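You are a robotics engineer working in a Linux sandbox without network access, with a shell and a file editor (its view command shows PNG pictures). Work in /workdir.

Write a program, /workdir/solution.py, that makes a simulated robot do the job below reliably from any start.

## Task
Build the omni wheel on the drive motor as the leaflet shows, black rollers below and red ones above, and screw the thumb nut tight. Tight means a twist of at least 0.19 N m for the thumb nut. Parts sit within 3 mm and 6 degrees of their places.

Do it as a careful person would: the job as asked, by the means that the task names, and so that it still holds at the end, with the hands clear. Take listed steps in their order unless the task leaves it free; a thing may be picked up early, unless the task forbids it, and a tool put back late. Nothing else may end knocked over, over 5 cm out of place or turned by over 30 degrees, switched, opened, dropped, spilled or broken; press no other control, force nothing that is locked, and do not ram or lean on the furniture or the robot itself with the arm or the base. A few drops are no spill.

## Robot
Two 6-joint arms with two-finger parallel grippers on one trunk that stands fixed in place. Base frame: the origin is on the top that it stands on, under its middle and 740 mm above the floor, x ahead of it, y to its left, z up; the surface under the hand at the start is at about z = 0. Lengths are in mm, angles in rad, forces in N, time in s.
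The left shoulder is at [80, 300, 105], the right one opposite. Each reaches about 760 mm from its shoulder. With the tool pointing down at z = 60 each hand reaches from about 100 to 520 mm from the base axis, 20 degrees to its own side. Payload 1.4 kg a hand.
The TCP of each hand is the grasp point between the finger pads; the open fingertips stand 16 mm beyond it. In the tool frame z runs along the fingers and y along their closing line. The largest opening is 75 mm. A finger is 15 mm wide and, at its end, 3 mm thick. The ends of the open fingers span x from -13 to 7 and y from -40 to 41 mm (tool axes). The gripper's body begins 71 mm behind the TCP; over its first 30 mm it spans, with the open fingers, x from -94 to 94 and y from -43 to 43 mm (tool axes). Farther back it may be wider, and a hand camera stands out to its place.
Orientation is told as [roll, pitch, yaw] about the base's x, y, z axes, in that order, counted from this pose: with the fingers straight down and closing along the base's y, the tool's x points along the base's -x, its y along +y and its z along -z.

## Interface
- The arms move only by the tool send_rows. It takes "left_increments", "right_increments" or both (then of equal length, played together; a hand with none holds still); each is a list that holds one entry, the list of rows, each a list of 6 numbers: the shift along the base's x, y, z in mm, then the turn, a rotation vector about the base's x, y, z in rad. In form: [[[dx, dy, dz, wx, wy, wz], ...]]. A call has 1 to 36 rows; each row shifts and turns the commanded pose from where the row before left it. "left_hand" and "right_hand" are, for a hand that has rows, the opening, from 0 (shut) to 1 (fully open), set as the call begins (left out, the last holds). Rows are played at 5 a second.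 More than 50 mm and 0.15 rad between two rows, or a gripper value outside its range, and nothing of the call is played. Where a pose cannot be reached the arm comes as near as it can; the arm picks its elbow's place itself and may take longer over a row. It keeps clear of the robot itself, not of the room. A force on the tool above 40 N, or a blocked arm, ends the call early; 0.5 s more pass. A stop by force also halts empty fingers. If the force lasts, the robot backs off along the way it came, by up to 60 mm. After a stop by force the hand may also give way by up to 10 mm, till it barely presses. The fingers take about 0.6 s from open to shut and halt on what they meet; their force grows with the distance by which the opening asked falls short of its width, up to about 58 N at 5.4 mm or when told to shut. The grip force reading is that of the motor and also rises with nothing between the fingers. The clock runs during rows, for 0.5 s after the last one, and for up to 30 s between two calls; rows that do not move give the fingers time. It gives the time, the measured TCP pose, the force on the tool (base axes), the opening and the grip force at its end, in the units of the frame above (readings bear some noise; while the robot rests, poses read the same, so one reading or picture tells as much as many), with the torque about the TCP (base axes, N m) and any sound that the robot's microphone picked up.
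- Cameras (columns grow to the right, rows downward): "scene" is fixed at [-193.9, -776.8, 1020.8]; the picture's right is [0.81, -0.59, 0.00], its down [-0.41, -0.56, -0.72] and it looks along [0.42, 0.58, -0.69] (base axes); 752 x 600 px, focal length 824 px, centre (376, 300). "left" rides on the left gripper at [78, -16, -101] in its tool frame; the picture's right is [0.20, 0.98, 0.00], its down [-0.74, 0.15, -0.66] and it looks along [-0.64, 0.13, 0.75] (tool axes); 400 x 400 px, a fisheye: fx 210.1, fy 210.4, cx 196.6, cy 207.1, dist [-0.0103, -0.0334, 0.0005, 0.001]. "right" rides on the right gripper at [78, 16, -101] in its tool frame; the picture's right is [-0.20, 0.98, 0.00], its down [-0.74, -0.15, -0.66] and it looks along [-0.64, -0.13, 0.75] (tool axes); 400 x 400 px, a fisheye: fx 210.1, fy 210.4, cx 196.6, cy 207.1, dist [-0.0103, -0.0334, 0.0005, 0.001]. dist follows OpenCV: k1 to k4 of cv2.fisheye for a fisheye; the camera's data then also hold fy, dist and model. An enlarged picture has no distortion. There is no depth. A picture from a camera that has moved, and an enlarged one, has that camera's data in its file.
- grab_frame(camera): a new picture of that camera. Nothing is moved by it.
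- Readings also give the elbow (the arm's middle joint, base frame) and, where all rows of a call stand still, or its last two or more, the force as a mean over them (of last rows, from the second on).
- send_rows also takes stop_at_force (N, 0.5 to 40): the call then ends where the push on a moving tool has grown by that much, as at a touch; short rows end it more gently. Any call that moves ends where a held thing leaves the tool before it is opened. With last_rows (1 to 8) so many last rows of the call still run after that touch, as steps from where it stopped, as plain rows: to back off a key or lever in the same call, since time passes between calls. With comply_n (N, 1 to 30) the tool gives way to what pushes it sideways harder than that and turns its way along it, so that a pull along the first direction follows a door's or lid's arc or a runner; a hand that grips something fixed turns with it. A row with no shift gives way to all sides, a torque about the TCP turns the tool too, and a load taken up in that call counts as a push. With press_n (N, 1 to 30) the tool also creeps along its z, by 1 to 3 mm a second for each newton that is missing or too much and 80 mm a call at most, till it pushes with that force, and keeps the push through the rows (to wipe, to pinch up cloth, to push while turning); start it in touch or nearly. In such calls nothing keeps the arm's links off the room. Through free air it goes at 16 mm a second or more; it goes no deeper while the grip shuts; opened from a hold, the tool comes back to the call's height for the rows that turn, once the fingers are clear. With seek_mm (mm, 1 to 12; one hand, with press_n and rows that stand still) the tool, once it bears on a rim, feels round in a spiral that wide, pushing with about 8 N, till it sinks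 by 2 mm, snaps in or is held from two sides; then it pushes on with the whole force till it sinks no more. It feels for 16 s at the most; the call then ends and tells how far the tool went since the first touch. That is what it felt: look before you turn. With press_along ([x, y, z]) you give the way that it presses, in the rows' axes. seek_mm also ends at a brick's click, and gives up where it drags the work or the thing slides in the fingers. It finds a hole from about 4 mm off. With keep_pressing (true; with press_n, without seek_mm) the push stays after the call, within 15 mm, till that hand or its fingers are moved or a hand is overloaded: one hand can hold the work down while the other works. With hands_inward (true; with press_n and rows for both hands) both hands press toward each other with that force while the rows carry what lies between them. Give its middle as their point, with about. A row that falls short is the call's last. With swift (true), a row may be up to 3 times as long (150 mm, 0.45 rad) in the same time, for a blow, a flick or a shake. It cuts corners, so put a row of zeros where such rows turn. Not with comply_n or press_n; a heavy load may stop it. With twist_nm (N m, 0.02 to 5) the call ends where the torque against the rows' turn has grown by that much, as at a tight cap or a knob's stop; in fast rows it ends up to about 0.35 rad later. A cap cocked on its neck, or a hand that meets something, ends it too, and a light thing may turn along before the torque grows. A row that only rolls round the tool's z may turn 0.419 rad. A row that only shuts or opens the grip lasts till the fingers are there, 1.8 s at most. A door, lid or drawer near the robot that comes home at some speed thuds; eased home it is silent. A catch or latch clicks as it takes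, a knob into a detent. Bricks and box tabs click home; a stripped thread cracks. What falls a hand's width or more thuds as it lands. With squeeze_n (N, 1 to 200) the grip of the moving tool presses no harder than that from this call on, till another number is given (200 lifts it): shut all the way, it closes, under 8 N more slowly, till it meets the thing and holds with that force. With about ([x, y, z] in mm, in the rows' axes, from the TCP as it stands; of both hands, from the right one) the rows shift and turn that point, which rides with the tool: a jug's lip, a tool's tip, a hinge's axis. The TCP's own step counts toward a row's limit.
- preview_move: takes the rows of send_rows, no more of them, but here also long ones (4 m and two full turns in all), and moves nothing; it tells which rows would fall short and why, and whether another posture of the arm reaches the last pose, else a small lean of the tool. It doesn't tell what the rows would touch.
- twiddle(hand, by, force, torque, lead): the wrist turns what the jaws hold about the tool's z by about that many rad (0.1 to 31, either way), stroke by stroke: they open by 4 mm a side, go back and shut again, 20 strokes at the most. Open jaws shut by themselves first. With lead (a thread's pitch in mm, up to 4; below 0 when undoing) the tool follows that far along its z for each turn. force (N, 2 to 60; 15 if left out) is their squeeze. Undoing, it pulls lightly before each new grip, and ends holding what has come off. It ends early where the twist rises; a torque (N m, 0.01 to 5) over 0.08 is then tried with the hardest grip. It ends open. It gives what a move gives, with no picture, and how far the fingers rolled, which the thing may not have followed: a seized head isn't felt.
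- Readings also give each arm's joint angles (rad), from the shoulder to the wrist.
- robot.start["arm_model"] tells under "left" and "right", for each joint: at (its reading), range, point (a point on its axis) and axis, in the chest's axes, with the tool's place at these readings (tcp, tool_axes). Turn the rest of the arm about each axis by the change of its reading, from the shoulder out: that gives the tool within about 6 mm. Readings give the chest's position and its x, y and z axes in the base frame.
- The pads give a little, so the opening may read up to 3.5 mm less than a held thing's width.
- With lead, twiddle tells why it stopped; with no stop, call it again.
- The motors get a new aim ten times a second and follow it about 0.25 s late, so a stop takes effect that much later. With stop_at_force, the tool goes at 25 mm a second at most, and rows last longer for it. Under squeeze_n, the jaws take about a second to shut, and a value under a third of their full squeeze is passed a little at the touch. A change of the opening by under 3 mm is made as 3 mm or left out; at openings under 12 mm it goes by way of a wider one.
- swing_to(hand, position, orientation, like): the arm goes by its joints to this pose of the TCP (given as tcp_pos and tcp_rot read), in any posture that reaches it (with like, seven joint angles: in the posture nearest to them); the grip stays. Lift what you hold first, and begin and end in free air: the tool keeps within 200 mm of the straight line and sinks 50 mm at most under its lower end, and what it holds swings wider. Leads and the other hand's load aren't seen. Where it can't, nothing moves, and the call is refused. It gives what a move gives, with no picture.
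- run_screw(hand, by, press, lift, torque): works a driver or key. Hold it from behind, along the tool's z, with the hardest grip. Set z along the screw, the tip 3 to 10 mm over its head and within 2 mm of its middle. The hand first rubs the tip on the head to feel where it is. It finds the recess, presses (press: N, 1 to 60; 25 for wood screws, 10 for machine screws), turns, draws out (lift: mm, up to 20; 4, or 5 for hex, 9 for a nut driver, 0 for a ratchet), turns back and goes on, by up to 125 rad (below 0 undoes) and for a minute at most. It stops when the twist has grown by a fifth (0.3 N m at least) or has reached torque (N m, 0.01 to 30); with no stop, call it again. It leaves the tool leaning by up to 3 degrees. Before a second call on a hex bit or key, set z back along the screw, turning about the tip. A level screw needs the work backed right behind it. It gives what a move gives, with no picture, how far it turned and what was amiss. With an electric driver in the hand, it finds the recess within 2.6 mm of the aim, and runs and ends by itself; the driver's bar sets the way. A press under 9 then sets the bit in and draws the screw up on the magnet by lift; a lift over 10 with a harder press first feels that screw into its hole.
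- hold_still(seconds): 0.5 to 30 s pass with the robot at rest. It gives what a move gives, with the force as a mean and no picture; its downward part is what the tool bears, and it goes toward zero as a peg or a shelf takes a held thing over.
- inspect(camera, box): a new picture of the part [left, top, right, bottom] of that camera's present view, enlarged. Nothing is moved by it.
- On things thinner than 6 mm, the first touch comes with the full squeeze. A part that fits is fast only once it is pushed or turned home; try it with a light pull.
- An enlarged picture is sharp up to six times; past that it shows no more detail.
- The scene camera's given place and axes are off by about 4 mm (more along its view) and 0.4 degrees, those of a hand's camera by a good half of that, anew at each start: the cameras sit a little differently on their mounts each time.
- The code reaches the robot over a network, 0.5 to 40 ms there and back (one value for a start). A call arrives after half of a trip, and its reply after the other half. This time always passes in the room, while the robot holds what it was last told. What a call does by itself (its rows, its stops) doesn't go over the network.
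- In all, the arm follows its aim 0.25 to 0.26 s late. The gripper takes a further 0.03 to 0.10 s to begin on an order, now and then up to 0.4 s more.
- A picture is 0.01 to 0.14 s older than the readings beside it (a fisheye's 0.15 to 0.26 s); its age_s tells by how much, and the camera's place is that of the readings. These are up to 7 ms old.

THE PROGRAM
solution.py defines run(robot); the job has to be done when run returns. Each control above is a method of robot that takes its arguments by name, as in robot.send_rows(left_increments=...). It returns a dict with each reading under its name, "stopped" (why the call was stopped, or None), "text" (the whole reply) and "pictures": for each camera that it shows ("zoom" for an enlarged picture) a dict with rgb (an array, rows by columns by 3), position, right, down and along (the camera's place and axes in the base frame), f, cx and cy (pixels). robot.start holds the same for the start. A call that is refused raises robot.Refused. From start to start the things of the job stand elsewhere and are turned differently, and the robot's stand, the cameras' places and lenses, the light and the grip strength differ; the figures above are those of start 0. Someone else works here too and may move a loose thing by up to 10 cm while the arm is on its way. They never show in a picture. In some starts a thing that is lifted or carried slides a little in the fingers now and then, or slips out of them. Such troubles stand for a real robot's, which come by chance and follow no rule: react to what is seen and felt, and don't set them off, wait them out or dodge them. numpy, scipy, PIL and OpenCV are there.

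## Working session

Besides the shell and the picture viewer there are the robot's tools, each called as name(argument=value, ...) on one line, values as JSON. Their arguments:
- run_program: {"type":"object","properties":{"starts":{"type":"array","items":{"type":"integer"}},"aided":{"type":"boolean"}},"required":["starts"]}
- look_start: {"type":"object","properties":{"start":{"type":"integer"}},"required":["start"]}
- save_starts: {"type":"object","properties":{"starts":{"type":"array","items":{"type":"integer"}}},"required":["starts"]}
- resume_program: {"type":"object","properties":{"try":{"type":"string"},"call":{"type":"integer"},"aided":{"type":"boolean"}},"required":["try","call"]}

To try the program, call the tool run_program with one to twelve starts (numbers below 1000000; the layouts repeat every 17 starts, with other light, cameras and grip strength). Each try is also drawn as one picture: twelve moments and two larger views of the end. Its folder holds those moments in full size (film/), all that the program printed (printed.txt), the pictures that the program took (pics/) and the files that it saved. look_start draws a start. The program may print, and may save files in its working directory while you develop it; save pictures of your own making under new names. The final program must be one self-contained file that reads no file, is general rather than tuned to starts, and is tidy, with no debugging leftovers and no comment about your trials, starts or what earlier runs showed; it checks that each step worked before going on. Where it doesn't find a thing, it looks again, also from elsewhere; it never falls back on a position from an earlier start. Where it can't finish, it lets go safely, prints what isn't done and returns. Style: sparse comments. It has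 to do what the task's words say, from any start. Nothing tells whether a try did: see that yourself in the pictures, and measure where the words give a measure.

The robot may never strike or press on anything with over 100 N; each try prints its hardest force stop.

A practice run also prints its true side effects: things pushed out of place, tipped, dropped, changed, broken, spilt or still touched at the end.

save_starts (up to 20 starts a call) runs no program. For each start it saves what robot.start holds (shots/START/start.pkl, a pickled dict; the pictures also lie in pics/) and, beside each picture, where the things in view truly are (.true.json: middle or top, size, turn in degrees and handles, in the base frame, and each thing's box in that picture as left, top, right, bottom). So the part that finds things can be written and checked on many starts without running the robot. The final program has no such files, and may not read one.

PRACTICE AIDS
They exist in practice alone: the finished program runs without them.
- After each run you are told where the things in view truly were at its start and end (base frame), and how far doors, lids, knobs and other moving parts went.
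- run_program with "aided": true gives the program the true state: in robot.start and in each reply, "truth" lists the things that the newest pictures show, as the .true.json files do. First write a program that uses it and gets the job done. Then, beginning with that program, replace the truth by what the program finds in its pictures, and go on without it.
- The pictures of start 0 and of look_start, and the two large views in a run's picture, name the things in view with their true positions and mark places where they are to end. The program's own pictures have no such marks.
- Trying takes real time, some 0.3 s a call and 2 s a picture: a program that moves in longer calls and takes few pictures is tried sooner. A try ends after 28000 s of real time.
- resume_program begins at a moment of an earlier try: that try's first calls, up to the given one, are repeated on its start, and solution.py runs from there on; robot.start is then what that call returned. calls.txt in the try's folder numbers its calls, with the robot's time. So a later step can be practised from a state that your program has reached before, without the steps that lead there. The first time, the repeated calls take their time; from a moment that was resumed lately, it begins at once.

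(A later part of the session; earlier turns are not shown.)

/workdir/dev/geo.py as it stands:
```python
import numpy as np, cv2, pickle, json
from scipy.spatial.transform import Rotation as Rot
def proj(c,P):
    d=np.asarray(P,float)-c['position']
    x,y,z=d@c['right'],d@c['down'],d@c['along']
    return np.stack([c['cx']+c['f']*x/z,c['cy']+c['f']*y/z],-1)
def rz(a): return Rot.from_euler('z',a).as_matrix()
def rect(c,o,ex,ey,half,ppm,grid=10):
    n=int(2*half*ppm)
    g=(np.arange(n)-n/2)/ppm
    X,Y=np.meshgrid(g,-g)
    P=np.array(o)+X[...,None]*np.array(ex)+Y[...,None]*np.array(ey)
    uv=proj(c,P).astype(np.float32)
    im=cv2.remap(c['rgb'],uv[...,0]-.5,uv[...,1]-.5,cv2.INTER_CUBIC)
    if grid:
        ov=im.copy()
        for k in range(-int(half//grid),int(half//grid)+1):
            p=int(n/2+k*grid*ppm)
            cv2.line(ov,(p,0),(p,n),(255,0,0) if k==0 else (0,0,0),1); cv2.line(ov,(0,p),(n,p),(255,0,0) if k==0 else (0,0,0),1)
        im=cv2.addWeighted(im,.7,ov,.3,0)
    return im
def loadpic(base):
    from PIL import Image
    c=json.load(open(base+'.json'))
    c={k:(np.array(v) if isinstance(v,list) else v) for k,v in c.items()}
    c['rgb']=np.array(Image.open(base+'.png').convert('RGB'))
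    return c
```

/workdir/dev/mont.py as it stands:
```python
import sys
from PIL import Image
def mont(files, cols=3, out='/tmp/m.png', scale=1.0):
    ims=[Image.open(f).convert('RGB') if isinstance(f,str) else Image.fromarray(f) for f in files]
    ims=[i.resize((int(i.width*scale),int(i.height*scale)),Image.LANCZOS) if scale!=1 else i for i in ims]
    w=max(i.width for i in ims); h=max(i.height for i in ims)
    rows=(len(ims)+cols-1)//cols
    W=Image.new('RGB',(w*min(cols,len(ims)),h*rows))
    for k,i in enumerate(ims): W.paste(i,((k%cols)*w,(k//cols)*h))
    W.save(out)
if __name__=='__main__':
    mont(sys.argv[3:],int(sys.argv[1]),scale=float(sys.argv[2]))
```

View /tmp/m.png

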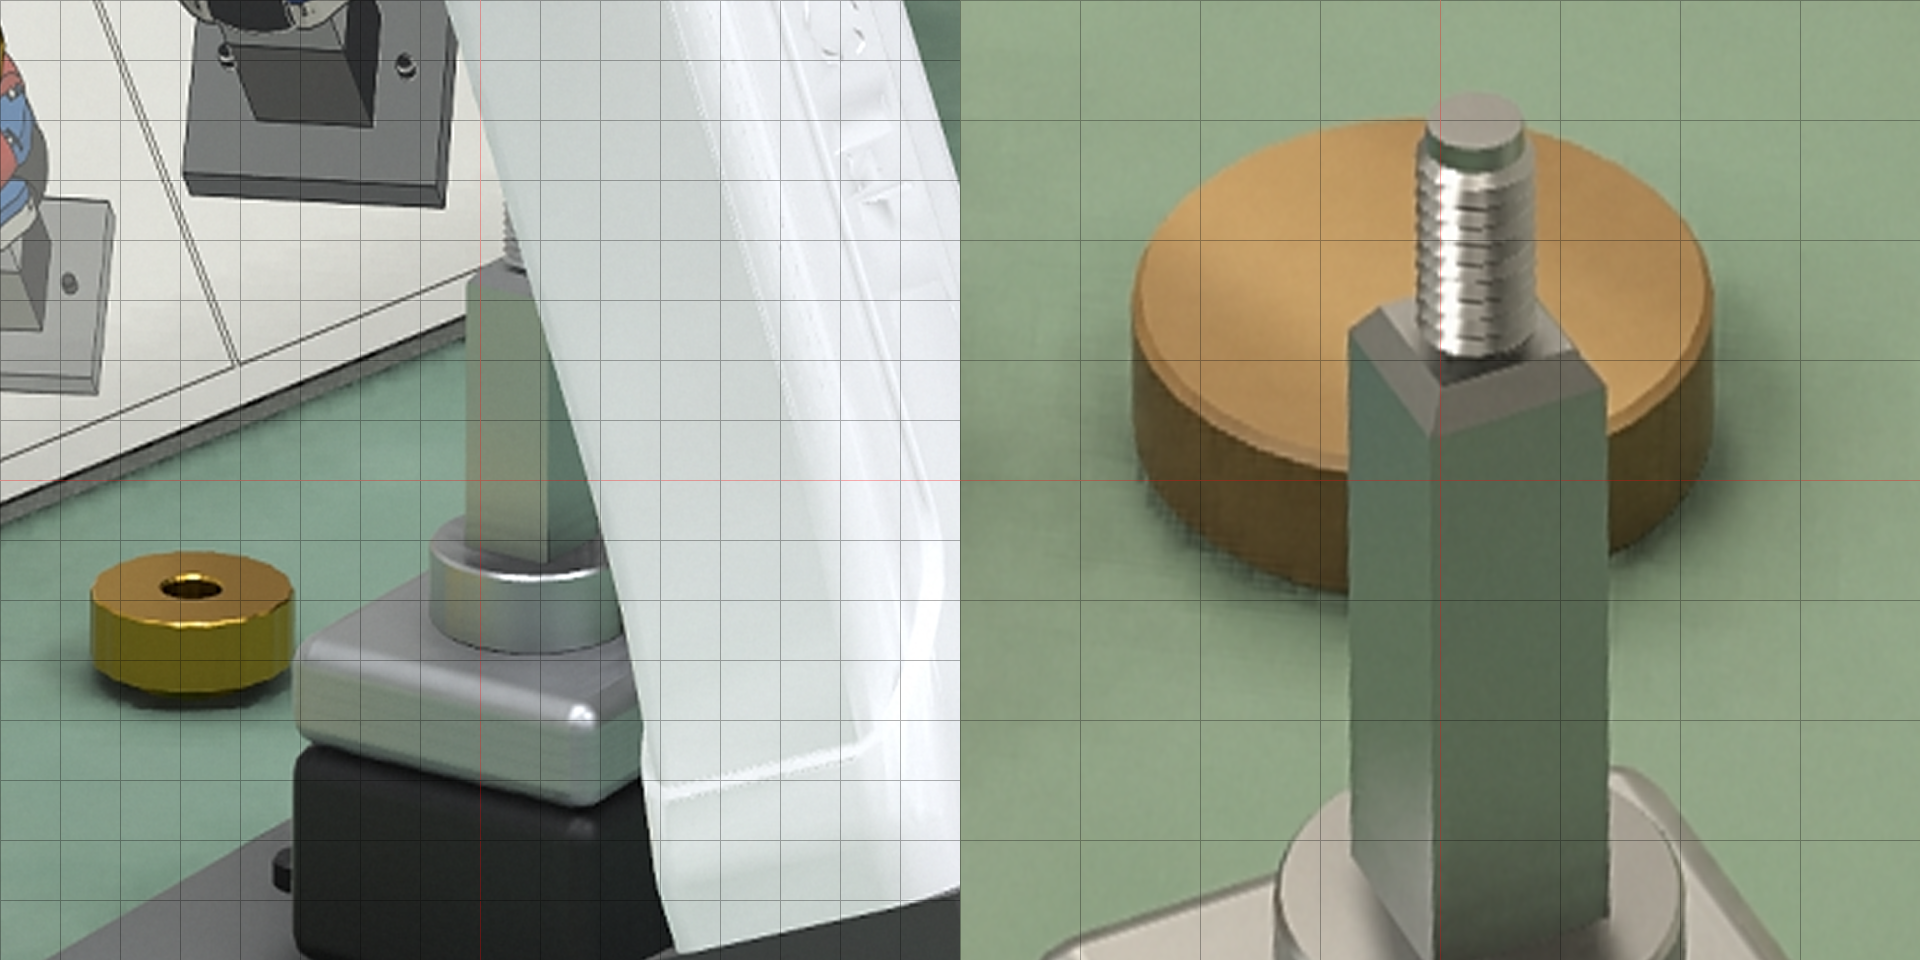

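```bash
cd /workdir/dev; cat > kin.py <<'EOF'
import numpy as np, pickle
from scipy.spatial.transform import Rotation as Rot
DOWN=np.diag([-1.,1,-1])
class Kin:
    def __init__(s,m,chest):
        J=[i for i,a in enumerate(m['axis']) if np.any(a)]
        s.J=J
        s.q0=np.array(m['at'])[J]; s.lo,s.hi=np.array(m['range'])[J].T
        s.p=np.array(m['point'])[J]+chest; s.a=np.array(m['axis'])[J]; s.a/=np.linalg.norm(s.a,axis=1)[:,None]
        s.t=np.array(m['tcp'])+chest; s.R=Rot.from_matrix(np.array(m['tool_axes']).T).as_matrix()
    def fk(s,q):
        Rs=Rot.from_rotvec(s.a*(q-s.q0)[:,None]).as_matrix()
        R=np.eye(3); t=np.zeros(3); P=[];A=[]
        for k in range(6):
            P.append(R@s.p[k]+t); A.append(R@s.a[k])
            t=t+R@(s.p[k]-Rs[k]@s.p[k]); R=R@Rs[k]
        return R@s.t+t,R@s.R,np.array(P),np.array(A)
    def ik(s,p,R,q=None):
        if q is None:
            q=s.q0.copy(); d=p-s.p[0]; q[0]=np.clip(np.arctan2(d[1],d[0])*s.a[0][2],s.lo[0],s.hi[0])
        for it in range(60):
            t,Rt,P,A=s.fk(q)
            e=np.r_[p-t,200*Rot.from_matrix(R@Rt.T).as_rotvec()]
            if np.abs(e).max()<.05: break
            Jm=np.r_[np.cross(A,t-P).T,200*A.T]
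            dq=np.linalg.solve(Jm.T@Jm+25*np.eye(6),Jm.T@e)
            q=np.clip(q+dq*min(1,.4/np.abs(dq).max()),s.lo,s.hi)
        return q,np.abs(e).max()
if __name__=='__main__':
    st=pickle.load(open('../shots/0/start.pkl','rb'))
    for h in ('left','right'):
        k=Kin(st['arm_model'][h],np.array(st['chest position']))
        print(k.R.round(3))
    for z in (15,60,120,160,180,200,240,280):
        row=[]
        for r in range(100,701,50):
            q,e=k.ik(np.array([60+r,-300,z]),DOWN)
            row.append('%5.2f'%q[3] if e<.5 else '  -  ')
        print(z,' '.join(row))
    for i in (4,10,7):
        st=pickle.load(open(f'../shots/{i}/start.pkl','rb'))
        print(st['left_tcp_pos'],st['right_tcp_pos'],st['left_tcp_rot'],st['chest position'],st['arm_model']['left']['point'][0])
EOF
python3 kin.py
```

```text
[[-1.    -0.01  -0.012]
 [-0.01   1.    -0.014]
 [ 0.012 -0.014 -1.   ]]
[[-1.     0.009 -0.017]
 [ 0.009  1.     0.011]
 [ 0.017  0.011 -1.   ]]
15  0.97  0.89  0.86  0.88  0.93  1.02  1.14  1.36   -     -     -     -     -  
60  1.18  1.09  1.06  1.06  1.10  1.18  1.31   -     -     -     -     -     -  
120  1.43  1.34  1.30  1.30  1.33  1.42   -     -     -     -     -     -     -  
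160   -    1.50  1.46  1.46  1.50   -     -     -     -     -     -     -     -  
180   -     -     -     -     -     -     -     -     -     -     -     -     -  
200   -     -     -     -     -     -     -     -     -     -     -     -     -  
240   -     -     -     -     -     -     -     -     -     -     -     -     -  
280   -     -     -     -     -     -     -     -     -     -     -     -     -  
[308.7, 294.2, 291.7] [397.8, -293.8, 121.5] [-0.019, -0.503, 0.009] [-0.0, 0.2, 105.0] [60.0, 300.0, -40.9]
[398.5, 292.6, 114.0] [398.2, -293.4, 121.7] [-0.018, 0.005, 0.009] [0.2, 0.0, 104.9] [60.0, 300.0, -40.9]
[397.7, 292.9, 113.5] [399.3, -293.6, 121.6] [-0.014, 0.009, 0.009] [-0.1, -0.1, 105.0] [60.0, 300.0, -40.9]
```

```bash
cd /workdir/dev; cat > t1.py <<'EOF'
from kin import *
st=pickle.load(open('../shots/0/start.pkl','rb'))
k=Kin(st['arm_model']['right'],np.array(st['chest position']))
for lat in (0,25):
  print('lateral',lat,'  r=',list(range(250,701,50)))
  for z in (15,60,100,130,160,180,220,260):
    row=[]
    for r in range(250,701,50):
        for t in range(0,90,2):
            R=Rot.from_euler('xy',[lat,-t],degrees=True).as_matrix()@DOWN
            q,e=k.ik(np.array([60+r,-300,z]),R)
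            if e<.5: break
        row.append('%4d'%t)
    print('%4d'%z,' '.join(row))
EOF
python3 t1.py
```

```text
lateral 0   r= [250, 300, 350, 400, 450, 500, 550, 600, 650, 700]
  15    0    0    0    0    0    8   20   30   42   56
  60    0    0    0    0    2   12   24   34   46   58
 100    0    0    0    0    6   16   28   38   48   60
 130    0    0    0    4   10   20   30   40   52   64
 160    0    0    4    8   16   24   34   44   54   66
 180    2    4    8   12   18   26   36   46   56   68
 220   12   12   14   20   26   34   42   52   62   74
 260   20   20   22   26   32   40   48   58   68   78
lateral 25   r= [250, 300, 350, 400, 450, 500, 550, 600, 650, 700]
  15    0    0    0    0    0   10   22   34   46   60
  60    0    0    0    0    4   14   26   38   50   62
 100    0    0    0    0    8   18   30   40   52   66
 130    0    0    0    6   12   22   32   44   56   68
 160    0    2    6   10   16   26   36   48   58   72
 180    4    6   10   14   20   28   40   50   60   74
 220   16   16   18   20   26   36   44   54   66   78
 260   26   24   26   28   34   42   52   60   72   84
```

```bash
cd /workdir/dev
mkdir -p src; cat > src/a_base.py <<'EOF'
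"""Builds the omni wheel on the drive motor: white plate, black rollers, blue plate, red rollers, yellow plate, nut."""
import itertools

import cv2
import numpy as np
from scipy import ndimage
from scipy.spatial import ConvexHull
from scipy.spatial.transform import Rotation

DEG = np.pi / 180
UP = np.array([0.0, 0.0, 1.0])
DOWN = np.diag([-1.0, 1.0, -1.0])


# ---------------------------------------------------------------- poses

def unit(v):
    v = np.asarray(v, float)
    return v / np.maximum(np.linalg.norm(v, axis=-1, keepdims=True), 1e-12)


def rot(v):
    return cv2.Rodrigues(np.array(v, float))[0]


def rotvec(R):
    return Rotation.from_matrix(R).as_rotvec()


def pose(p=(0, 0, 0), R=None):
    T = np.eye(4)
    T[:3, 3] = p
    if R is not None:
        T[:3, :3] = R
    return T


def upright(p, yaw=0.0):
    return pose(p, rot([0, 0, yaw]))


def inv(T):
    return pose(-T[:3, :3].T @ T[:3, 3], T[:3, :3].T)


def apply(T, P):
    return np.asarray(P, float) @ T[:3, :3].T + T[:3, 3]


def shifted(T, d):
    return pose(T[:3, 3] + d, T[:3, :3])


def nudged(T, x):
    return pose(T[:3, 3] + x[:3], rot(x[3:]) @ T[:3, :3])


def offset(A, B):
    """The shift and the turn that lead from pose B to pose A."""
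    return np.r_[A[:3, 3] - B[:3, 3], rotvec(A[:3, :3] @ B[:3, :3].T)]


def yaw_of(T):
    return np.arctan2(T[1, 0] - T[0, 1], T[0, 0] + T[1, 1])


def tilt_of(T):
    return np.arccos(np.clip(T[2, 2], -1, 1))


def wrap(a, period=2 * np.pi):
    return (a + period / 2) % period - period / 2


def turn_between(a, b):
    axis = np.cross(a, b)
    return rot(unit(axis) * np.arctan2(np.linalg.norm(axis), np.dot(a, b)))


def norm(v):
    return np.linalg.norm(v, axis=-1)

EOF
cat > src/b_shapes.py <<'EOF'

# ---------------------------------------------------------------- shapes

class Solid:
    """A convex piece, with its outward planes and its edges cut into short lengths."""

    def __init__(self, points, colour=None, drawn=True):
        points = np.asarray(points, float)
        hull = ConvexHull(points)
        self.colour, self.points = colour, points[hull.vertices]
        self.planes = np.unique(hull.equations.round(5), axis=0)
        self.middle = (points.min(0) + points.max(0)) / 2
        self.radius = norm(points - self.middle).max()
        self.edges = []
        if not drawn:
            return
        normals = hull.equations[:, :3]
        for i, (corners, others) in enumerate(zip(hull.simplices, hull.neighbors)):
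            for k, j in enumerate(others):
                if j > i and normals[i] @ normals[j] < 0.99999:
                    a, b = points[np.delete(corners, k)]
                    n = int(np.ceil(norm(b - a) / 2.0))
                    self.edges += [[a + (b - a) * (m + 0.5) / n, (b - a) / n, normals[i], normals[j]]
                                   for m in range(n)]

    def outside(self, P):
        """How far points lie outside (a lower bound), negative within."""
        return (P @ self.planes[:, :3].T + self.planes[:, 3]).max(-1)

    def blocks(self, eye, P):
        ray = P - eye
        t = np.clip((ray @ (self.middle - eye)) / (ray * ray).sum(1), 0, 1)
        near = np.flatnonzero(norm(eye + t[:, None] * ray - self.middle) < self.radius)
        hit = np.zeros(len(P), bool)
        slope = ray[near] @ self.planes[:, :3].T
        slope[np.abs(slope) < 1e-9] = 1e-9
        t = -(self.planes[:, :3] @ eye + self.planes[:, 3]) / slope
        enter = np.where(slope < 0, t, 0).max(1, initial=0)
        hit[near] = enter < np.where(slope > 0, t, 1).min(1, initial=1)
        return hit


class Shape:
    """A union of convex pieces; only the edges that lie on its surface are kept."""

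    def __init__(self, solids):
        self.solids = solids
        edges = np.array([e for s in solids for e in s.edges]).reshape(-1, 4, 3)
        colour = np.array([s.colour for s in solids for _ in s.edges], object)
        p, n1, n2 = edges[:, 0], edges[:, 2], edges[:, 3]
        split = unit(n1 - n2)
        a, b = (self.outside(p + 0.25 * unit(n + k * split)) < 0 for n, k in ((n1, 3), (n2, -3)))
        a, b = a | (self.outside(p + 0.2 * (n1 - 0.5 * n2)) < 0), b | (self.outside(p + 0.2 * (n2 - 0.5 * n1)) < 0)
        sharp = (n1 * n2).sum(1) < 0.85
        keep = (self.outside(p + 0.1 * unit(n1 + n2)) > 0) & ~(sharp & (a | b))
        self.p, self.t, self.n1, self.n2 = edges[keep].transpose(1, 0, 2)
        self.sharp, self.colour = sharp[keep], colour[keep]
        self.points = np.concatenate([s.points for s in solids])

    def outside(self, P):
        return np.min([s.outside(P) for s in self.solids], 0)

    def blocks(self, eye, P):
        return np.any([s.blocks(eye, P) for s in self.solids], 0)


def ring(r, z, n=40):
    a = np.arange(n) * 2 * np.pi / n
    return np.c_[r * np.cos(a), r * np.sin(a), np.full(n, z)]


def lathe(profile, n=40):
    return np.concatenate([ring(r, z, n) for r, z in profile])


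def prism(outline, z0, z1, yaw=0.0):
    return apply(upright([0, 0, 0], yaw), [[x, y, z] for x, y in outline for z in (z0, z1)])


def box(x0, x1, y0, y1, z0, z1):
    return np.array(list(itertools.product((x0, x1), (y0, y1), (z0, z1))), float)


def rounded_box(hx, hy, z0, z1, r):
    a = np.linspace(0, np.pi / 2, 5)
    cap = np.array([[np.cos(u) * np.cos(v), np.sin(u) * np.cos(v), np.sin(v)] for u in a for v in a])
    corner = r * np.unique(cap.round(9), axis=0) + [hx - r, hy - r, (z1 - z0) / 2 - r]
    return np.concatenate([corner * s for s in box(-1, 1, -1, 1, -1, 1)]) + [0, 0, (z0 + z1) / 2]


HOLE, HUB, SEAT_RADIUS = 8.3, 17.0, 46.0
QUARTERS = np.arange(4) * np.pi / 2


def hub(z0, z1, colour):
    a = np.linspace(-np.pi / 4, np.pi / 4, 11)
    outline = [(HOLE, -HOLE), (HOLE, HOLE)] + list(zip(HUB * np.cos(a), HUB * np.sin(a)))
    return [Solid(prism(outline, z0, z1, q), colour) for q in QUARTERS]


def star(z0, z1, yaw, colour, notched):
    """Four arms with wedge-shaped heads; at yaw 0 they lie on the diagonals."""
    rim = [(52.4, 21), (52.4, 26.5), (48.5, 33.9), (41, 41), (21, 21)]
    spoke = [(13, -6.5), (13, 6.5), (38, 6.5), (38, -6.5)]
    pieces = []
    for q in QUARTERS + yaw:
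        pieces.append(prism(spoke, z0, z1, q + np.pi / 4))
        for flip in (1, -1):
            half = [prism(rim, z0, z1 - 6 if notched else z1)]
            if notched:
                half += [prism([(51.6, 27.7), (48.5, 33.9), (41, 41), (27.7, 27.7)], z1 - 6, z1),
                         np.r_[prism([(21, 21), (41.3, 21), (41.3, 27.7), (27.7, 27.7)], z1 - 6, z1),
                               box(42, 43, 21, 27.7, z1 - 6, z1 - 1.8)],
                         np.r_[box(50.6, 52.4, 21, 26.5, z1 - 6, z1), box(49, 50, 21, 26.5, z1 - 6, z1 - 1.8)]]
            pieces += [apply(upright([0, 0, 0], q), h if flip > 0 else h[:, [1, 0, 2]]) for h in half]
    return [Solid(p, colour) for p in pieces]


def roller(colour):
    x = np.linspace(-20, 20, 11)
    barrel = lathe(zip(13.5 - 4.0 * (x / 20) ** 2, x), 32)
    pin = lathe([(2.5, -26.5), (2.5, 26.5)], 16)
    return Shape([Solid(barrel[:, [2, 0, 1]], colour), Solid(pin[:, [2, 0, 1]], "steel")])


COLLAR_TOP, SQUARE_TOP, SHAFT_TOP = 78.0, 124.0, 143.0


def motor():
    square = np.r_[box(-8, 8, -8, 8, COLLAR_TOP, SQUARE_TOP - 3), box(-6.3, 6.3, -6.3, 6.3, SQUARE_TOP - 1, SQUARE_TOP)]
    return Shape([Solid(rounded_box(65, 60, 0, 8, 1.5), "grey"),
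                  Solid(rounded_box(28.5, 28.5, 4, 48, 4), "black"),
                  Solid(rounded_box(28.5, 28.5, 48, 66, 4), "steel"),
                  Solid(lathe([(17, 66), (17, COLLAR_TOP)]), "steel"),
                  Solid(square, "steel"),
                  Solid(lathe([(5, SQUARE_TOP), (5, SHAFT_TOP - 3), (4, SHAFT_TOP - 2)], 24), "steel"),
                  Solid(lathe([(4, SHAFT_TOP - 3), (4, SHAFT_TOP)], 24), "steel")])


def nut():
    a = np.linspace(0, np.pi / 4, 6)
    wedge = [(r * np.cos(u), r * np.sin(u)) for r, angles in ((17.8, a), (5.6, a[[0, -1]])) for u in angles]
    return Shape([Solid(prism(wedge, 2, 16, k * np.pi / 4), "brass") for k in range(8)])


SHAPES = {
    "white": Shape(hub(0, 12, "white") + star(0, 12, 0, "white", True)),
    "blue": Shape(hub(0, 28, "blue") + star(0, 7, 0, "blue", False) + star(16, 28, np.pi / 4, "blue", True)),
    "yellow": Shape(hub(0, 7, "yellow") + star(0, 7, np.pi / 4, "yellow", False)),
    "black": roller("black"),
    "red": roller("red"),
    "nut": nut(),
    "motor": motor(),
}

EOF
cat > src/c_fit.py <<'EOF'

# ---------------------------------------------------------------- pictures and model fitting

class View:
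    """A picture with its camera; T takes the camera's axes (right, down, along) into the frame of the fit."""

    def __init__(self, data, T=None):
        self.rgb = np.ascontiguousarray(data["rgb"])
        axes = np.array([data["right"], data["down"], data["along"]], float).T
        self.T = pose(data["position"], rot(rotvec(axes))) if T is None else T
        self.f = np.array([data["f"], data.get("fy", data["f"])], float)
        self.c = np.array([data["cx"], data["cy"]], float) - 0.5
        self.k = np.array(data["dist"], float) if data.get("model") == "fisheye" else None
        self.size = np.array(self.rgb.shape[1::-1])
        self.smooth = cv2.GaussianBlur(self.rgb.astype(np.float32), (0, 0), 0.7)

    @property
    def eye(self):
        return self.T[:3, 3]

    def project(self, P):
        d = (np.asarray(P, float) - self.eye) @ self.T[:3, :3]
        if self.k is None:
            return d[..., :2] / np.maximum(d[..., 2:], 1e-3) * self.f + self.c
        r = np.maximum(norm(d[..., :2]), 1e-9)
        a = np.minimum(np.arctan2(r, d[..., 2]), 1.4)
        a = a * np.polyval(np.r_[self.k[::-1], 1], a * a)
        return d[..., :2] * (a / r)[..., None] * self.f + self.c

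    def rays(self, uv):
        d = (np.asarray(uv, float) - self.c) / self.f
        if self.k is not None:
            r = np.maximum(norm(d), 1e-9)
            a = np.minimum(r, 1.2)
            for _ in range(6):
                a = np.minimum(r / np.polyval(np.r_[self.k[::-1], 1], a * a), 1.4)
            d = d * (np.tan(a) / r)[..., None]
        return unit(np.concatenate([d, np.ones_like(d[..., :1])], -1)) @ self.T[:3, :3].T

    def on_level(self, uv, z):
        d = self.rays(uv)
        return self.eye + d * ((z - self.eye[2]) / np.minimum(d[..., 2], -1e-3))[..., None]

    def inside(self, uv, margin=2):
        ok = ((uv >= margin) & (uv <= self.size - 1 - margin)).all(-1)
        return ok if self.k is None else ok & (norm(uv - self.c) < 1.02 * self.f[0] - margin)

    def sample(self, uv, image=None):
        flat = uv.reshape(-1, uv.shape[-2], 2).astype(np.float32)
        image = self.smooth if image is None else image
        out = cv2.remap(image, flat, None, cv2.INTER_LINEAR, borderMode=cv2.BORDER_REPLICATE)
        return out.reshape(uv.shape[:-1] + image.shape[2:])


def visible_edges(view, items, blockers=(), limit=500):
    """Points on the visible edges of the (shape, pose) items: place, direction, outward side, outline, colour."""
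    found = []
    for shape, T in items:
        eye = apply(inv(T), view.eye)
        to_eye = unit(eye - shape.p)
        f1, f2 = (to_eye * shape.n1).sum(1), (to_eye * shape.n2).sum(1)
        outline = f1 * f2 < 0
        k = outline | (shape.sharp & (f1 > 0.08) & (f2 > 0.08))
        R = T[:3, :3]
        found.append((apply(T, shape.p[k]), shape.t[k] @ R.T, unit(shape.n1[k] + shape.n2[k]) @ R.T,
                      outline[k], shape.colour[k]))
    p, t, out, outline, colour = (np.concatenate(x) for x in zip(*found))
    uv = view.project(p)
    length = np.minimum(norm(view.project(p + t) - uv), 50) * view.inside(uv, 3)
    step = max(length.sum() / (2 * limit), 2.0)
    k = np.flatnonzero(np.diff(np.floor(np.cumsum(length) / step), prepend=0) > 0)
    for shape, T in list(items) + list(blockers):
        if len(k):
            k = k[~shape.blocks(apply(inv(T), view.eye), apply(inv(T), p[k] + 0.15 * out[k]))]
    return p[k], unit(t[k]), out[k], outline[k], colour[k]


class Probe:
    """Search lines across the model's edges in one view, with the picture's edge strength along them."""

    def __init__(self, view, items, blockers, reach, limit):
        self.view = view
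        self.p, t, out, self.outline, self.colour = visible_edges(view, items, blockers, limit)
        if len(self.p) < 4:
            self.p = self.p[:0]
            return
        self.uv = view.project(self.p)
        along = unit(view.project(self.p + 0.1 * t) - self.uv)
        n = np.c_[-along[:, 1], along[:, 0]]
        self.n = n * np.where(((view.project(self.p + 0.1 * out) - self.uv) * n).sum(1) < 0, -1, 1)[:, None]
        steps = np.arange(-reach - 3, reach + 4)
        line = self.uv[:, None] + steps[None, :, None] * self.n[:, None]
        rgb = sum(view.sample(line + s * along[:, None]) for s in (-1.3, 0, 1.3)) / 3
        level = np.log(rgb + 14)
        change = level[:, 2:] - level[:, :-2]
        grey = change.mean(2, keepdims=True)
        slope = np.sqrt(grey[..., 0] ** 2 + 2 * ((change - grey) ** 2).sum(2))
        left, mid, right = slope[:, 1:-3], slope[:, 2:-2], slope[:, 3:-1]
        peak = (mid > left) & (mid >= right) & view.inside(line[:, 3:-3])
        self.at = steps[3:-3] + np.clip(0.5 * (left - right) / np.minimum(left - 2 * mid + right, -1e-9), -0.5, 0.5)
        height = mid - 0.5 * np.minimum(slope[:, :-4], slope[:, 4:])
        self.strength = peak * np.clip((height - 0.025) / 0.09, 0, 1)
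        for name in set(self.colour):
            k = self.colour == name
            like = likeness(rgb[k], name)
            if like is not None:
                inner, outer = like[:, 1:-5], like[:, 5:-1]
                fits = np.where(self.outline[k, None], inner * (1 - 0.6 * outer), 0.6 * np.minimum(inner, outer))
                self.strength[k] *= fits

    def match(self, points, sigma):
        """For each line: how far along it the likely edge lies from the point, and how sure that is."""
        gap = self.at - ((self.view.project(points) - self.uv) * self.n).sum(1)[:, None]
        w = self.strength * np.exp(-0.5 * (gap / sigma) ** 2)
        total = w.sum(1)
        return (w * gap).sum(1) / (total + 1e-9), total / (total + 0.25)


def likeness(rgb, name):
    return None


class Fit:
    def __init__(self, T, score, count, info):
        self.T, self.score, self.count, self.info = T, score, count, info


def fit(views, parts, T, prior=None, blockers=(), reaches=(16, 8, 4), limit=400):
    """Moves the rigid set of (shape, pose) parts from pose T till its edges lie on those of the pictures.

    prior is (pose, 6 x 6 information matrix) for shift and turn in the frame of the fit.
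    """
    home, stiffness = prior or (T, np.diag([1 / 30.0 ** 2] * 3 + [1 / 0.3 ** 2] * 3))
    score, count, H = 0.0, 0, stiffness
    for reach in reaches:
        probes = [Probe(v, [(s, T @ L) for s, L in parts], blockers, reach, limit) for v in views]
        probes = [(p, apply(inv(T), p.p)) for p in probes if len(p.p)]
        if not probes:
            return Fit(T, 0.0, 0, stiffness)
        for sigma in np.maximum(reach * np.array([0.55, 0.45, 0.35, 0.27, 0.2, 0.2]), 0.8):
            H, g = stiffness.copy(), stiffness @ offset(home, T)
            for probe, local in probes:
                P = apply(T, local)
                gap, w = probe.match(P, sigma)
                uv = probe.view.project(P)
                J = np.stack([((probe.view.project(P + 0.05 * e) - uv) * probe.n).sum(1) / 0.05 for e in np.eye(3)], 1)
                J = np.c_[J, np.cross(P - T[:3, 3], J)]
                w = w / (10 * sigma ** 2)
                H += J.T @ (J * w[:, None])
                g += J.T @ (w * gap)
            T = nudged(T, np.linalg.solve(H, g))
        sure = np.concatenate([probe.match(apply(T, local), 1.0)[1] for probe, local in probes])
        score, count = sure.mean() / 0.8, len(sure)
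    return Fit(T, score, count, H)

EOF
cat > lib.py <<'EOF'
import glob, pickle, json, os, time
_d=os.path.dirname(os.path.abspath(__file__))
for _f in sorted(glob.glob(_d+'/src/[a-y]_*.py')):
    exec(compile(open(_f).read(),_f,'exec'))
from mont import mont
from geo import loadpic
np.set_printoptions(precision=2,suppress=True,linewidth=160)
def overlay(view,items,blockers=(),up=1,col=(255,0,255),im=None):
    if im is None: im=cv2.resize(view.rgb,None,fx=up,fy=up,interpolation=cv2.INTER_CUBIC)
    p,t,o,ol,c=visible_edges(view,items,blockers,1500)
    for uv,l in zip(view.project(p),ol):
        q=(uv+.5)*up-.5
        cv2.circle(im,(int(q[0]*16),int(q[1]*16)),10,col if l else (0,255,255),-1,cv2.LINE_AA,4)
    return im
I4=np.eye(4)
EOF
cat > t2.py <<'EOF'
from lib import *
ims=[]
for st,n,m in ((10,'drive','motor'),(16,'drive','motor'),(10,'blue','blue'),(4,'blue','blue'),(10,'white','white'),(10,'thumb','nut')):
    z=pickle.load(open(f'../runs/003_start{st}/z.pkl','rb')); tr=pickle.load(open(f'../runs/003_start{st}/truth.pkl','rb'))
    t=[t for t in tr if t['name'].startswith(n)][0]
    v=View(z[n]); T=upright(np.array(t['centre'])-[0,0,t['size'][2]/2],t['yaw']*DEG)
    t0=time.time()
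    f=fit([v],[(SHAPES[m],I4)],T,reaches=(60,40,25,12,6,4))
    print(st,n,offset(f.T,T)*[1,1,1,57,57,57],round(f.score,2),f.count,round(time.time()-t0,2))
    ims.append(overlay(v,[(SHAPES[m],f.T)]))
mont(ims,3)
EOF
time python3 t2.py
```

```text
10 drive [-6.57 -2.22  2.96 -0.66 -1.62  0.11] 0.72 515 0.04
16 drive [  5.45   0.5  -20.14  -0.01  -0.33  -0.1 ] 0.75 544 0.04
10 blue [-7.82 -2.36 -0.28 -0.27  0.24  0.05] 0.89 616 0.06
4 blue [ 8.04  4.22 -3.18 -3.31 -9.55  1.22] 0.95 724 0.07
10 white [-8.76 -2.34  2.73 -0.34  0.19 -0.39] 0.86 689 0.06
10 thumb [-9.35 -2.39  1.83 -0.62 -0.26  0.27] 0.67 140 0.02
real	0m2.471s
user	0m2.671s
sys	0m0.196s
```

View /tmp/m.png

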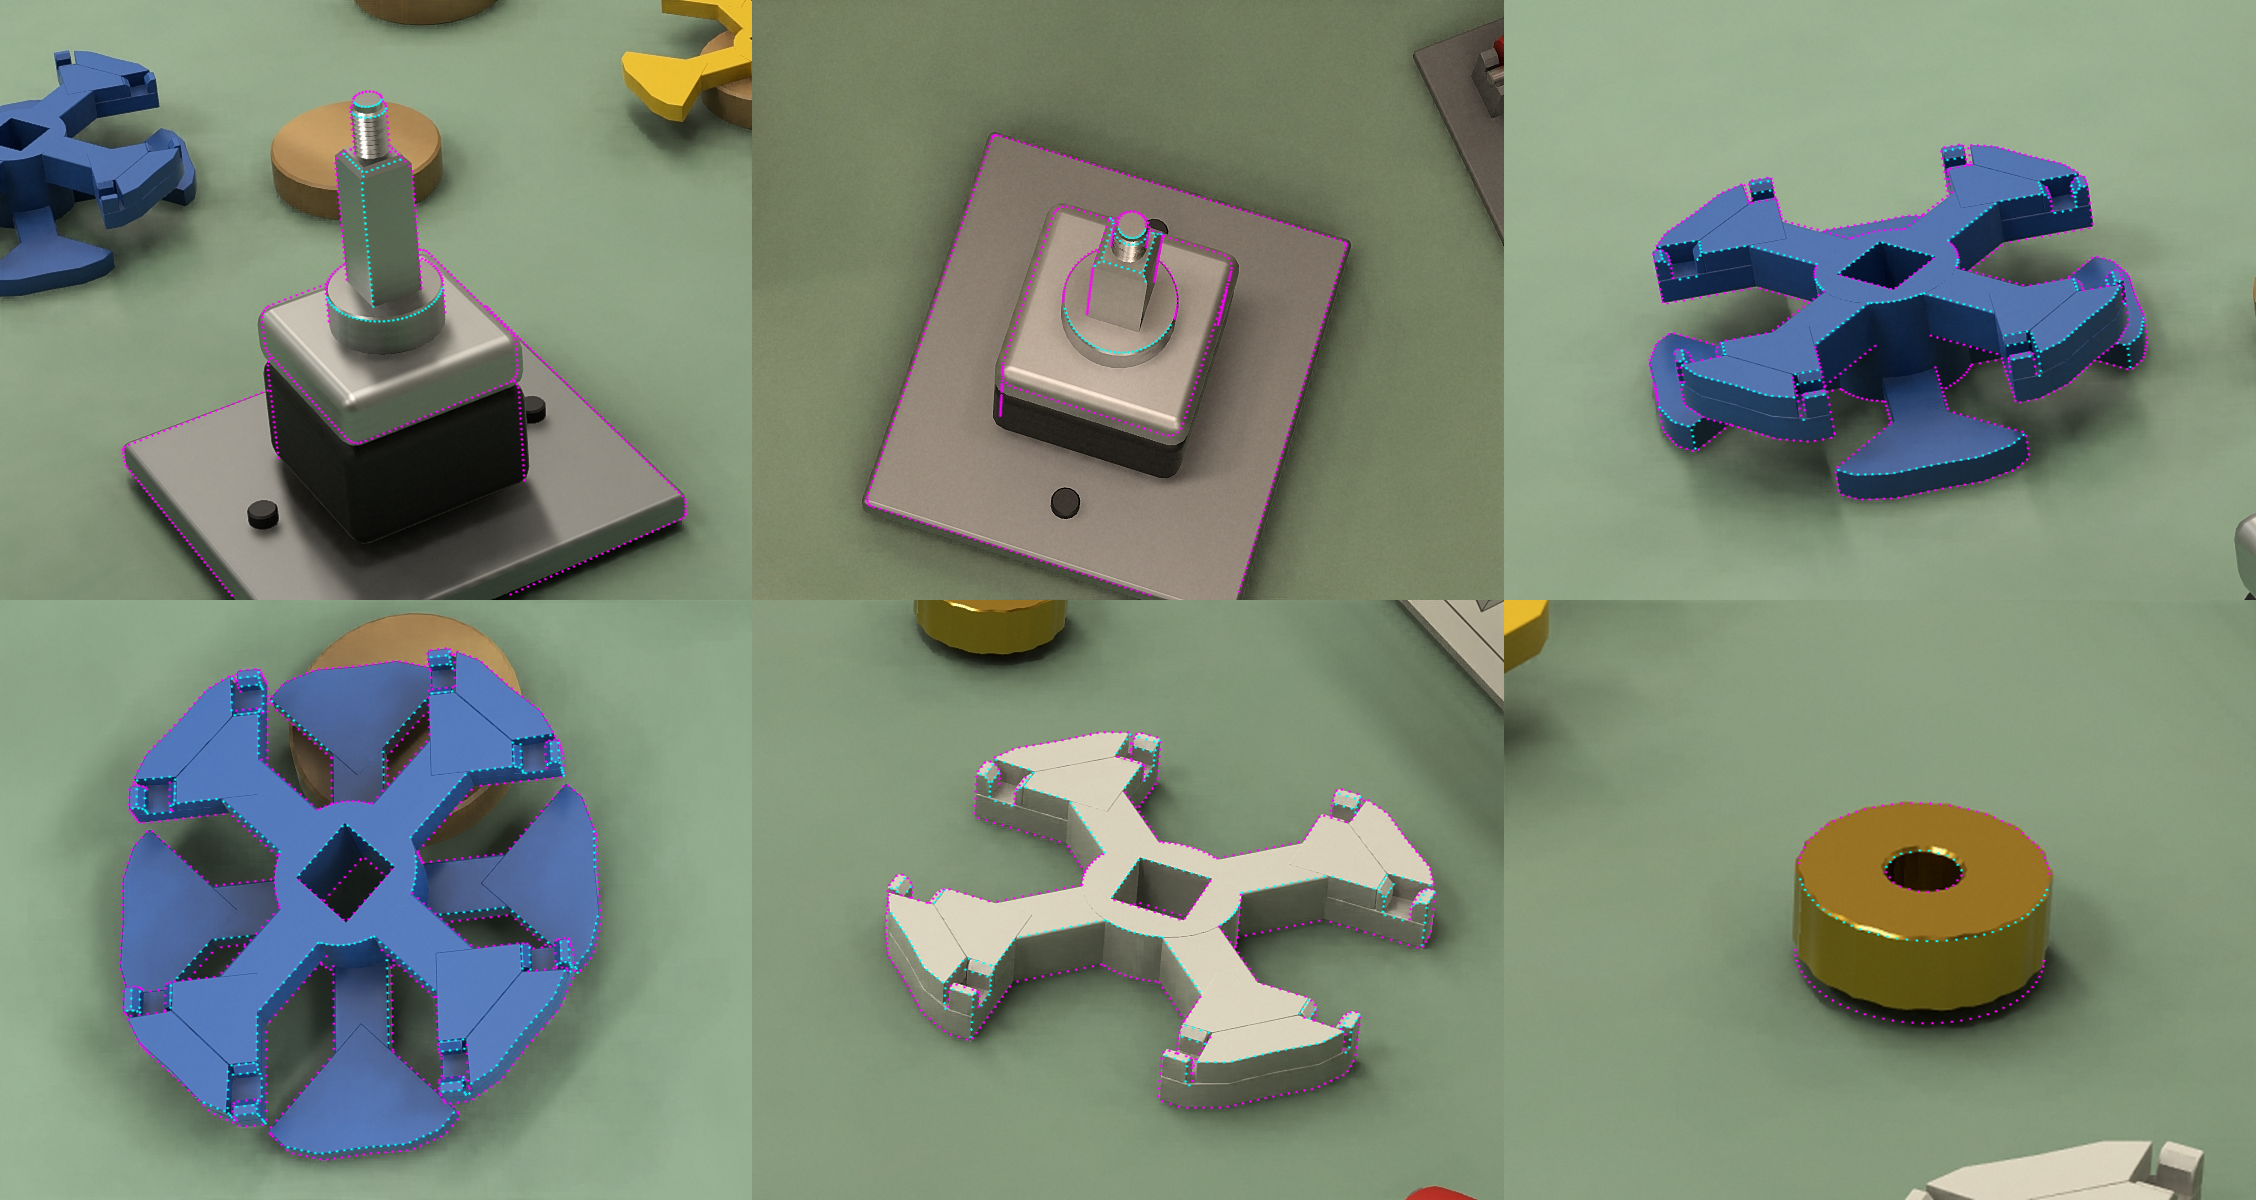

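```bash
cd /workdir/dev; sed -i 's/rounded_box(28.5, 28.5/rounded_box(30, 30/g; s/prism(wedge, 2, 16/prism(wedge, 4, 16/' src/b_shapes.py
cat > build.py <<'EOF'
import glob,sys,os
d=os.path.dirname(os.path.abspath(__file__))
files=sorted(glob.glob(d+'/src/[a-y]_*.py'))+([d+'/src/z_main.py'] if len(sys.argv)==1 else sys.argv[1:])
open(d+'/../solution.py','w').write(''.join(open(f).read() for f in files).rstrip()+'\n')
EOF
mkdir -p exp; cat > exp/e1.py <<'EOF'
import pickle, time
np.set_printoptions(precision=2,suppress=True,linewidth=160)
def readpose(r,h):
    return pose(r[h+'_tcp_pos'],Rotation.from_euler('xyz',r[h+'_tcp_rot']).as_matrix()@DOWN)
def run(robot):
    h='right'; log=[]
    cmd=readpose(robot.start,h); last=robot.start
    def send(rows,tag='',**k):
        nonlocal cmd,last
        t=time.time()
        r=robot.send_rows(**{h+'_increments':[[list(map(float,x)) for x in rows]]},**k)
        for x in rows: cmd=nudged(cmd,np.array(x,float))
        d=offset(readpose(r,h),cmd); m=offset(readpose(r,h),readpose(last,h))
        print(tag,'asked',np.sum(rows,0)[:3],'moved',m[:3],m[3:]/DEG,'off',d[:3],d[3:]/DEG,'F',r[h+'_wrist_force'],r['stopped'],round(time.time()-t,1))
        last=r
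        return r
    def goto(T,tag=''):
        d=offset(T,cmd); n=int(max(norm(d[:3])/30,norm(d[3:])/.1))+1
        return send([d/n]*n,tag)
    r=send([[0]*6]); print(r['text'],r['pictures'].keys())
    send([[0]*6])
    M=np.array([309,23,0.])
    def look(tag):
        g=robot.grab_frame(camera=h)['pictures'][h]
        v=View(g); uv=v.project(apply(upright(M,68*DEG),SHAPES['motor'].points))
        b=np.clip(np.r_[uv.min(0)-10,uv.max(0)+10],0,400)
        z=robot.inspect(camera=h,box=[int(x) for x in b])['pictures']['zoom']
        log.append((tag,{k:v for k,v in last.items() if k!='pictures'},g,z,cmd))
    def P(p,az,lean,roll=0): return pose(p,rot([0,0,az*DEG])@rot([0,-lean*DEG,0])@DOWN@rot([0,0,roll*DEG]))
    goto(P([330,-200,220],20,22)); 
    goto(P([309,23,200],52,22)); look('a')
    for ax in range(3):
        for s in (1,1,1,1,1,-1,-1,-1,-1,-1):
            send([np.eye(6)[ax]*s])
        look('s%d'%ax)
    for i,(p,az,lean,roll) in enumerate([([309,23,170],52,18,0),([309,23,170],52,35,0),([309,23,170],52,18,40),([309,23,170],52,18,-40),([309,23,170],52,18,80),([309,23,170],52,18,0),([309,23,170],10,25,0),([309,23,170],90,25,0),([309,23,170],52,18,0),([270,-30,170],52,18,0),([340,50,190],52,30,0),([309,23,170],52,18,0)]):
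        goto(P(p,az,lean,roll)); look('p%d'%i)
    pickle.dump(log,open('log.pkl','wb'))
EOF
python3 build.py exp/e1.py
```

```text
(no output)
```

run_program(starts=[1])

```text
start 1: the program ran to its end; ended at 54 s after 78 calls; force stops 0; side effects: none; picture: runs/004_start1/film.png
truly, at the start (base frame, mm): drive motor middle [309.0, 23.0, 72.0], turned 68.0 degrees; white star plate middle [156.0, 171.0, 6.0], turned 179.0 degrees; blue star plate middle [428.0, 455.0, 26.0], turned 125.0 degrees; yellow star plate middle [431.0, 244.0, 18.0], turned -90.0 degrees; black roller middle [251.0, -147.0, 22.0], turned -98.0 degrees; black roller middle [289.0, -243.0, 22.0], turned -98.0 degrees; black roller middle [350.0, -160.0, 22.0], turned -98.0 degrees; black roller middle [388.0, -256.0, 22.0], turned -98.0 degrees; red roller middle [239.0, -236.0, 22.0], turned -98.0 degrees; red roller middle [301.0, -153.0, 22.0], turned -98.0 degrees; red roller middle [338.0, -249.0, 22.0], turned -98.0 degrees; red roller middle [400.0, -166.0, 22.0], turned -98.0 degrees; thumb nut middle [459.0, 20.0, 8.0], turned 80.0 degrees; round block middle [431.0, 244.0, 7.0], turned -90.0 degrees; round block middle [310.0, 240.0, 7.0], turned -90.0 degrees; roller rack middle [320.0, -201.0, 13.0], turned -98.0 degrees
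truly, at the end (base frame, mm): drive motor middle [353.0, 65.0, 72.0], turned 68.0 degrees; white star plate middle [156.0, 171.0, 6.0], turned 179.0 degrees; blue star plate middle [428.0, 455.0, 26.0], turned 125.0 degrees; yellow star plate middle [431.0, 244.0, 18.0], turned -90.0 degrees; black roller middle [251.0, -147.0, 22.0], turned -98.0 degrees; black roller middle [350.0, -160.0, 22.0], turned -98.0 degrees; black roller middle [388.0, -256.0, 22.0], turned -98.0 degrees; red roller middle [301.0, -153.0, 22.0], turned -98.0 degrees; red roller middle [338.0, -249.0, 22.0], turned -98.0 degrees; red roller middle [400.0, -166.0, 22.0], turned -98.0 degrees; thumb nut middle [459.0, 20.0, 8.0], turned 80.0 degrees; round block middle [431.0, 244.0, 7.0], turned -90.0 degrees; round block middle [310.0, 240.0, 7.0], turned -90.0 degrees; round block middle [468.0, 447.0, 7.0], turned -60.0 degrees; roller rack middle [320.0, -201.0, 13.0], turned -98.0 degrees; wheel leaflet middle [653.0, 96.0, 133.0], turned -85.0 degrees
. 0. 1.] moved [-0.5 -0.4  0. ] [-0.09  0.07 -0.  ] off [ 1.9  0.1 -1.4] [ 0.3  -0.37 -0.53] F [-3.3, -3.6, -4.0] None 1.2
 asked [0. 0. 1.] moved [-0.5 -0.6  0.1] [-0.13  0.11 -0.  ] off [ 1.4 -0.5 -2.3] [ 0.16 -0.26 -0.53] F [-3.4, -4.7, -4.6] None 1.2
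 asked [ 0.  0. -1.] moved [-0.2 -0.1  0. ] [-0.01  0.08  0.02] off [ 1.2 -0.6 -1.3] [ 0.15 -0.18 -0.51] F [-2.8, -3.4, -3.9] None 1.2
 asked [ 0.  0. -1.] moved [0. 0. 0.] [0. 0. 0.] off [ 1.2 -0.6 -0.3] [ 0.15 -0.18 -0.51] F [-1.4, -2.0, -1.7] None 1.2
 asked [ 0.  0. -1.] moved [0. 0. 0.] [ 0.01 -0.08 -0.02] off [ 1.2 -0.6  0.7] [ 0.16 -0.26 -0.53] F [-0.9, -1.5, -1.5] None 1.2
 asked [ 0.  0. -1.] moved [ 0.2 -0.1  0. ] [0. 0. 0.] off [ 1.4 -0.7  1.7] [ 0.16 -0.26 -0.53] F [-0.8, -2.6, -2.6] None 1.2
 asked [ 0.  0. -1.] moved [-0.2  0.1  0. ] [0. 0. 0.] off [ 1.2 -0.6  2.7] [ 0.16 -0.26 -0.53] F [2.2, 2.7, 2.4] None 1.8
 asked [  0.   0. -30.] moved [ -2.3  -1.9 -22.4] [-2.98  2.23  0.07] off [-1.1 -2.5 10.3] [ 0.31 -0.52 -0.45] F [-0.3, 0.7, 2.2] None 1.5
 asked [0. 0. 0.] moved [ -2.8  -3.7 -15.5] [10.58 -7.96 -0.17] off [-3.9 -6.2 -5.2] [-2.42  2.1  -0.63] F [3.3, 3.4, 3.2] None 2.3
 asked [0. 0. 0.] moved [5.3 7.4 7.5] [  0.29  19.09 -33.81] off [1.4 1.2 2.3] [-0.03 -2.29  1.9 ] F [-5.9, -5.9, -4.2] None 3.2
 asked [0. 0. 0.] moved [-1.4 -0.9 -6.6] [-15.72 -15.9   71.82] off [ 0.   0.3 -4.3] [-0.17  1.55 -2.23] F [3.6, 5.0, 3.5] None 4.0
 asked [0. 0. 0.] moved [-0.1 -0.3 -3.7] [  19.66   25.93 -111.13] off [-0.1  0.  -8. ] [-1.95  0.42  1.55] F [3.5, 5.7, 3.3] None 4.7
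 asked [0. 0. 0.] moved [-0.1  0.4 11.2] [-11.63 -18.99  72.79] off [-0.2  0.4  3.2] [ 1.56  0.48 -1.87] F [-3.8, -5.0, -3.2] None 5.3
 asked [0. 0. 0.] moved [  3.6   3.6 -10.8] [  1.12  -5.05 -38.19] off [ 3.4  4.  -7.6] [-0.5   1.21  1.97] F [5.7, 6.2, 3.3] None 3.4
 asked [0. 0. 0.] moved [-3.9 -3.5  9. ] [ 0.75 -1.8  75.99] off [-0.5  0.5  1.4] [ 0.31 -1.09 -2.05] F [-6.1, -4.6, -4.9] None 4.8
 asked [0. 0. 0.] moved [ 1.8 -0.5  1.3] [ -5.29   3.41 -34.19] off [1.3 0.  2.7] [ 1.27 -0.49  1.76] F [-4.3, -7.1, -5.1] None 2.5
 asked [-39. -53.   0.] moved [-40.7 -53.1  -3.4] [-2.1   1.59 -1.43] off [-0.4 -0.1 -0.7] [-0.81  1.12  0.32] F [3.6, 2.7, 3.7] None 2.0
 asked [70. 80. 20.] moved [61.  75.8 19.6] [ 9.69 -7.42 -0.24] off [-9.4 -4.3 -1.1] [-0.61  1.05  0.16] F [-5.0, -5.2, -3.8] None 2.5
 asked [-31. -27. -20.] moved [-18.9 -20.8 -15.6] [-7.43  5.66  0.24] off [2.7 1.9 3.3] [ 1.45 -0.65  0.33] F [-5.5, -7.5, -5.6] None 1.5
```

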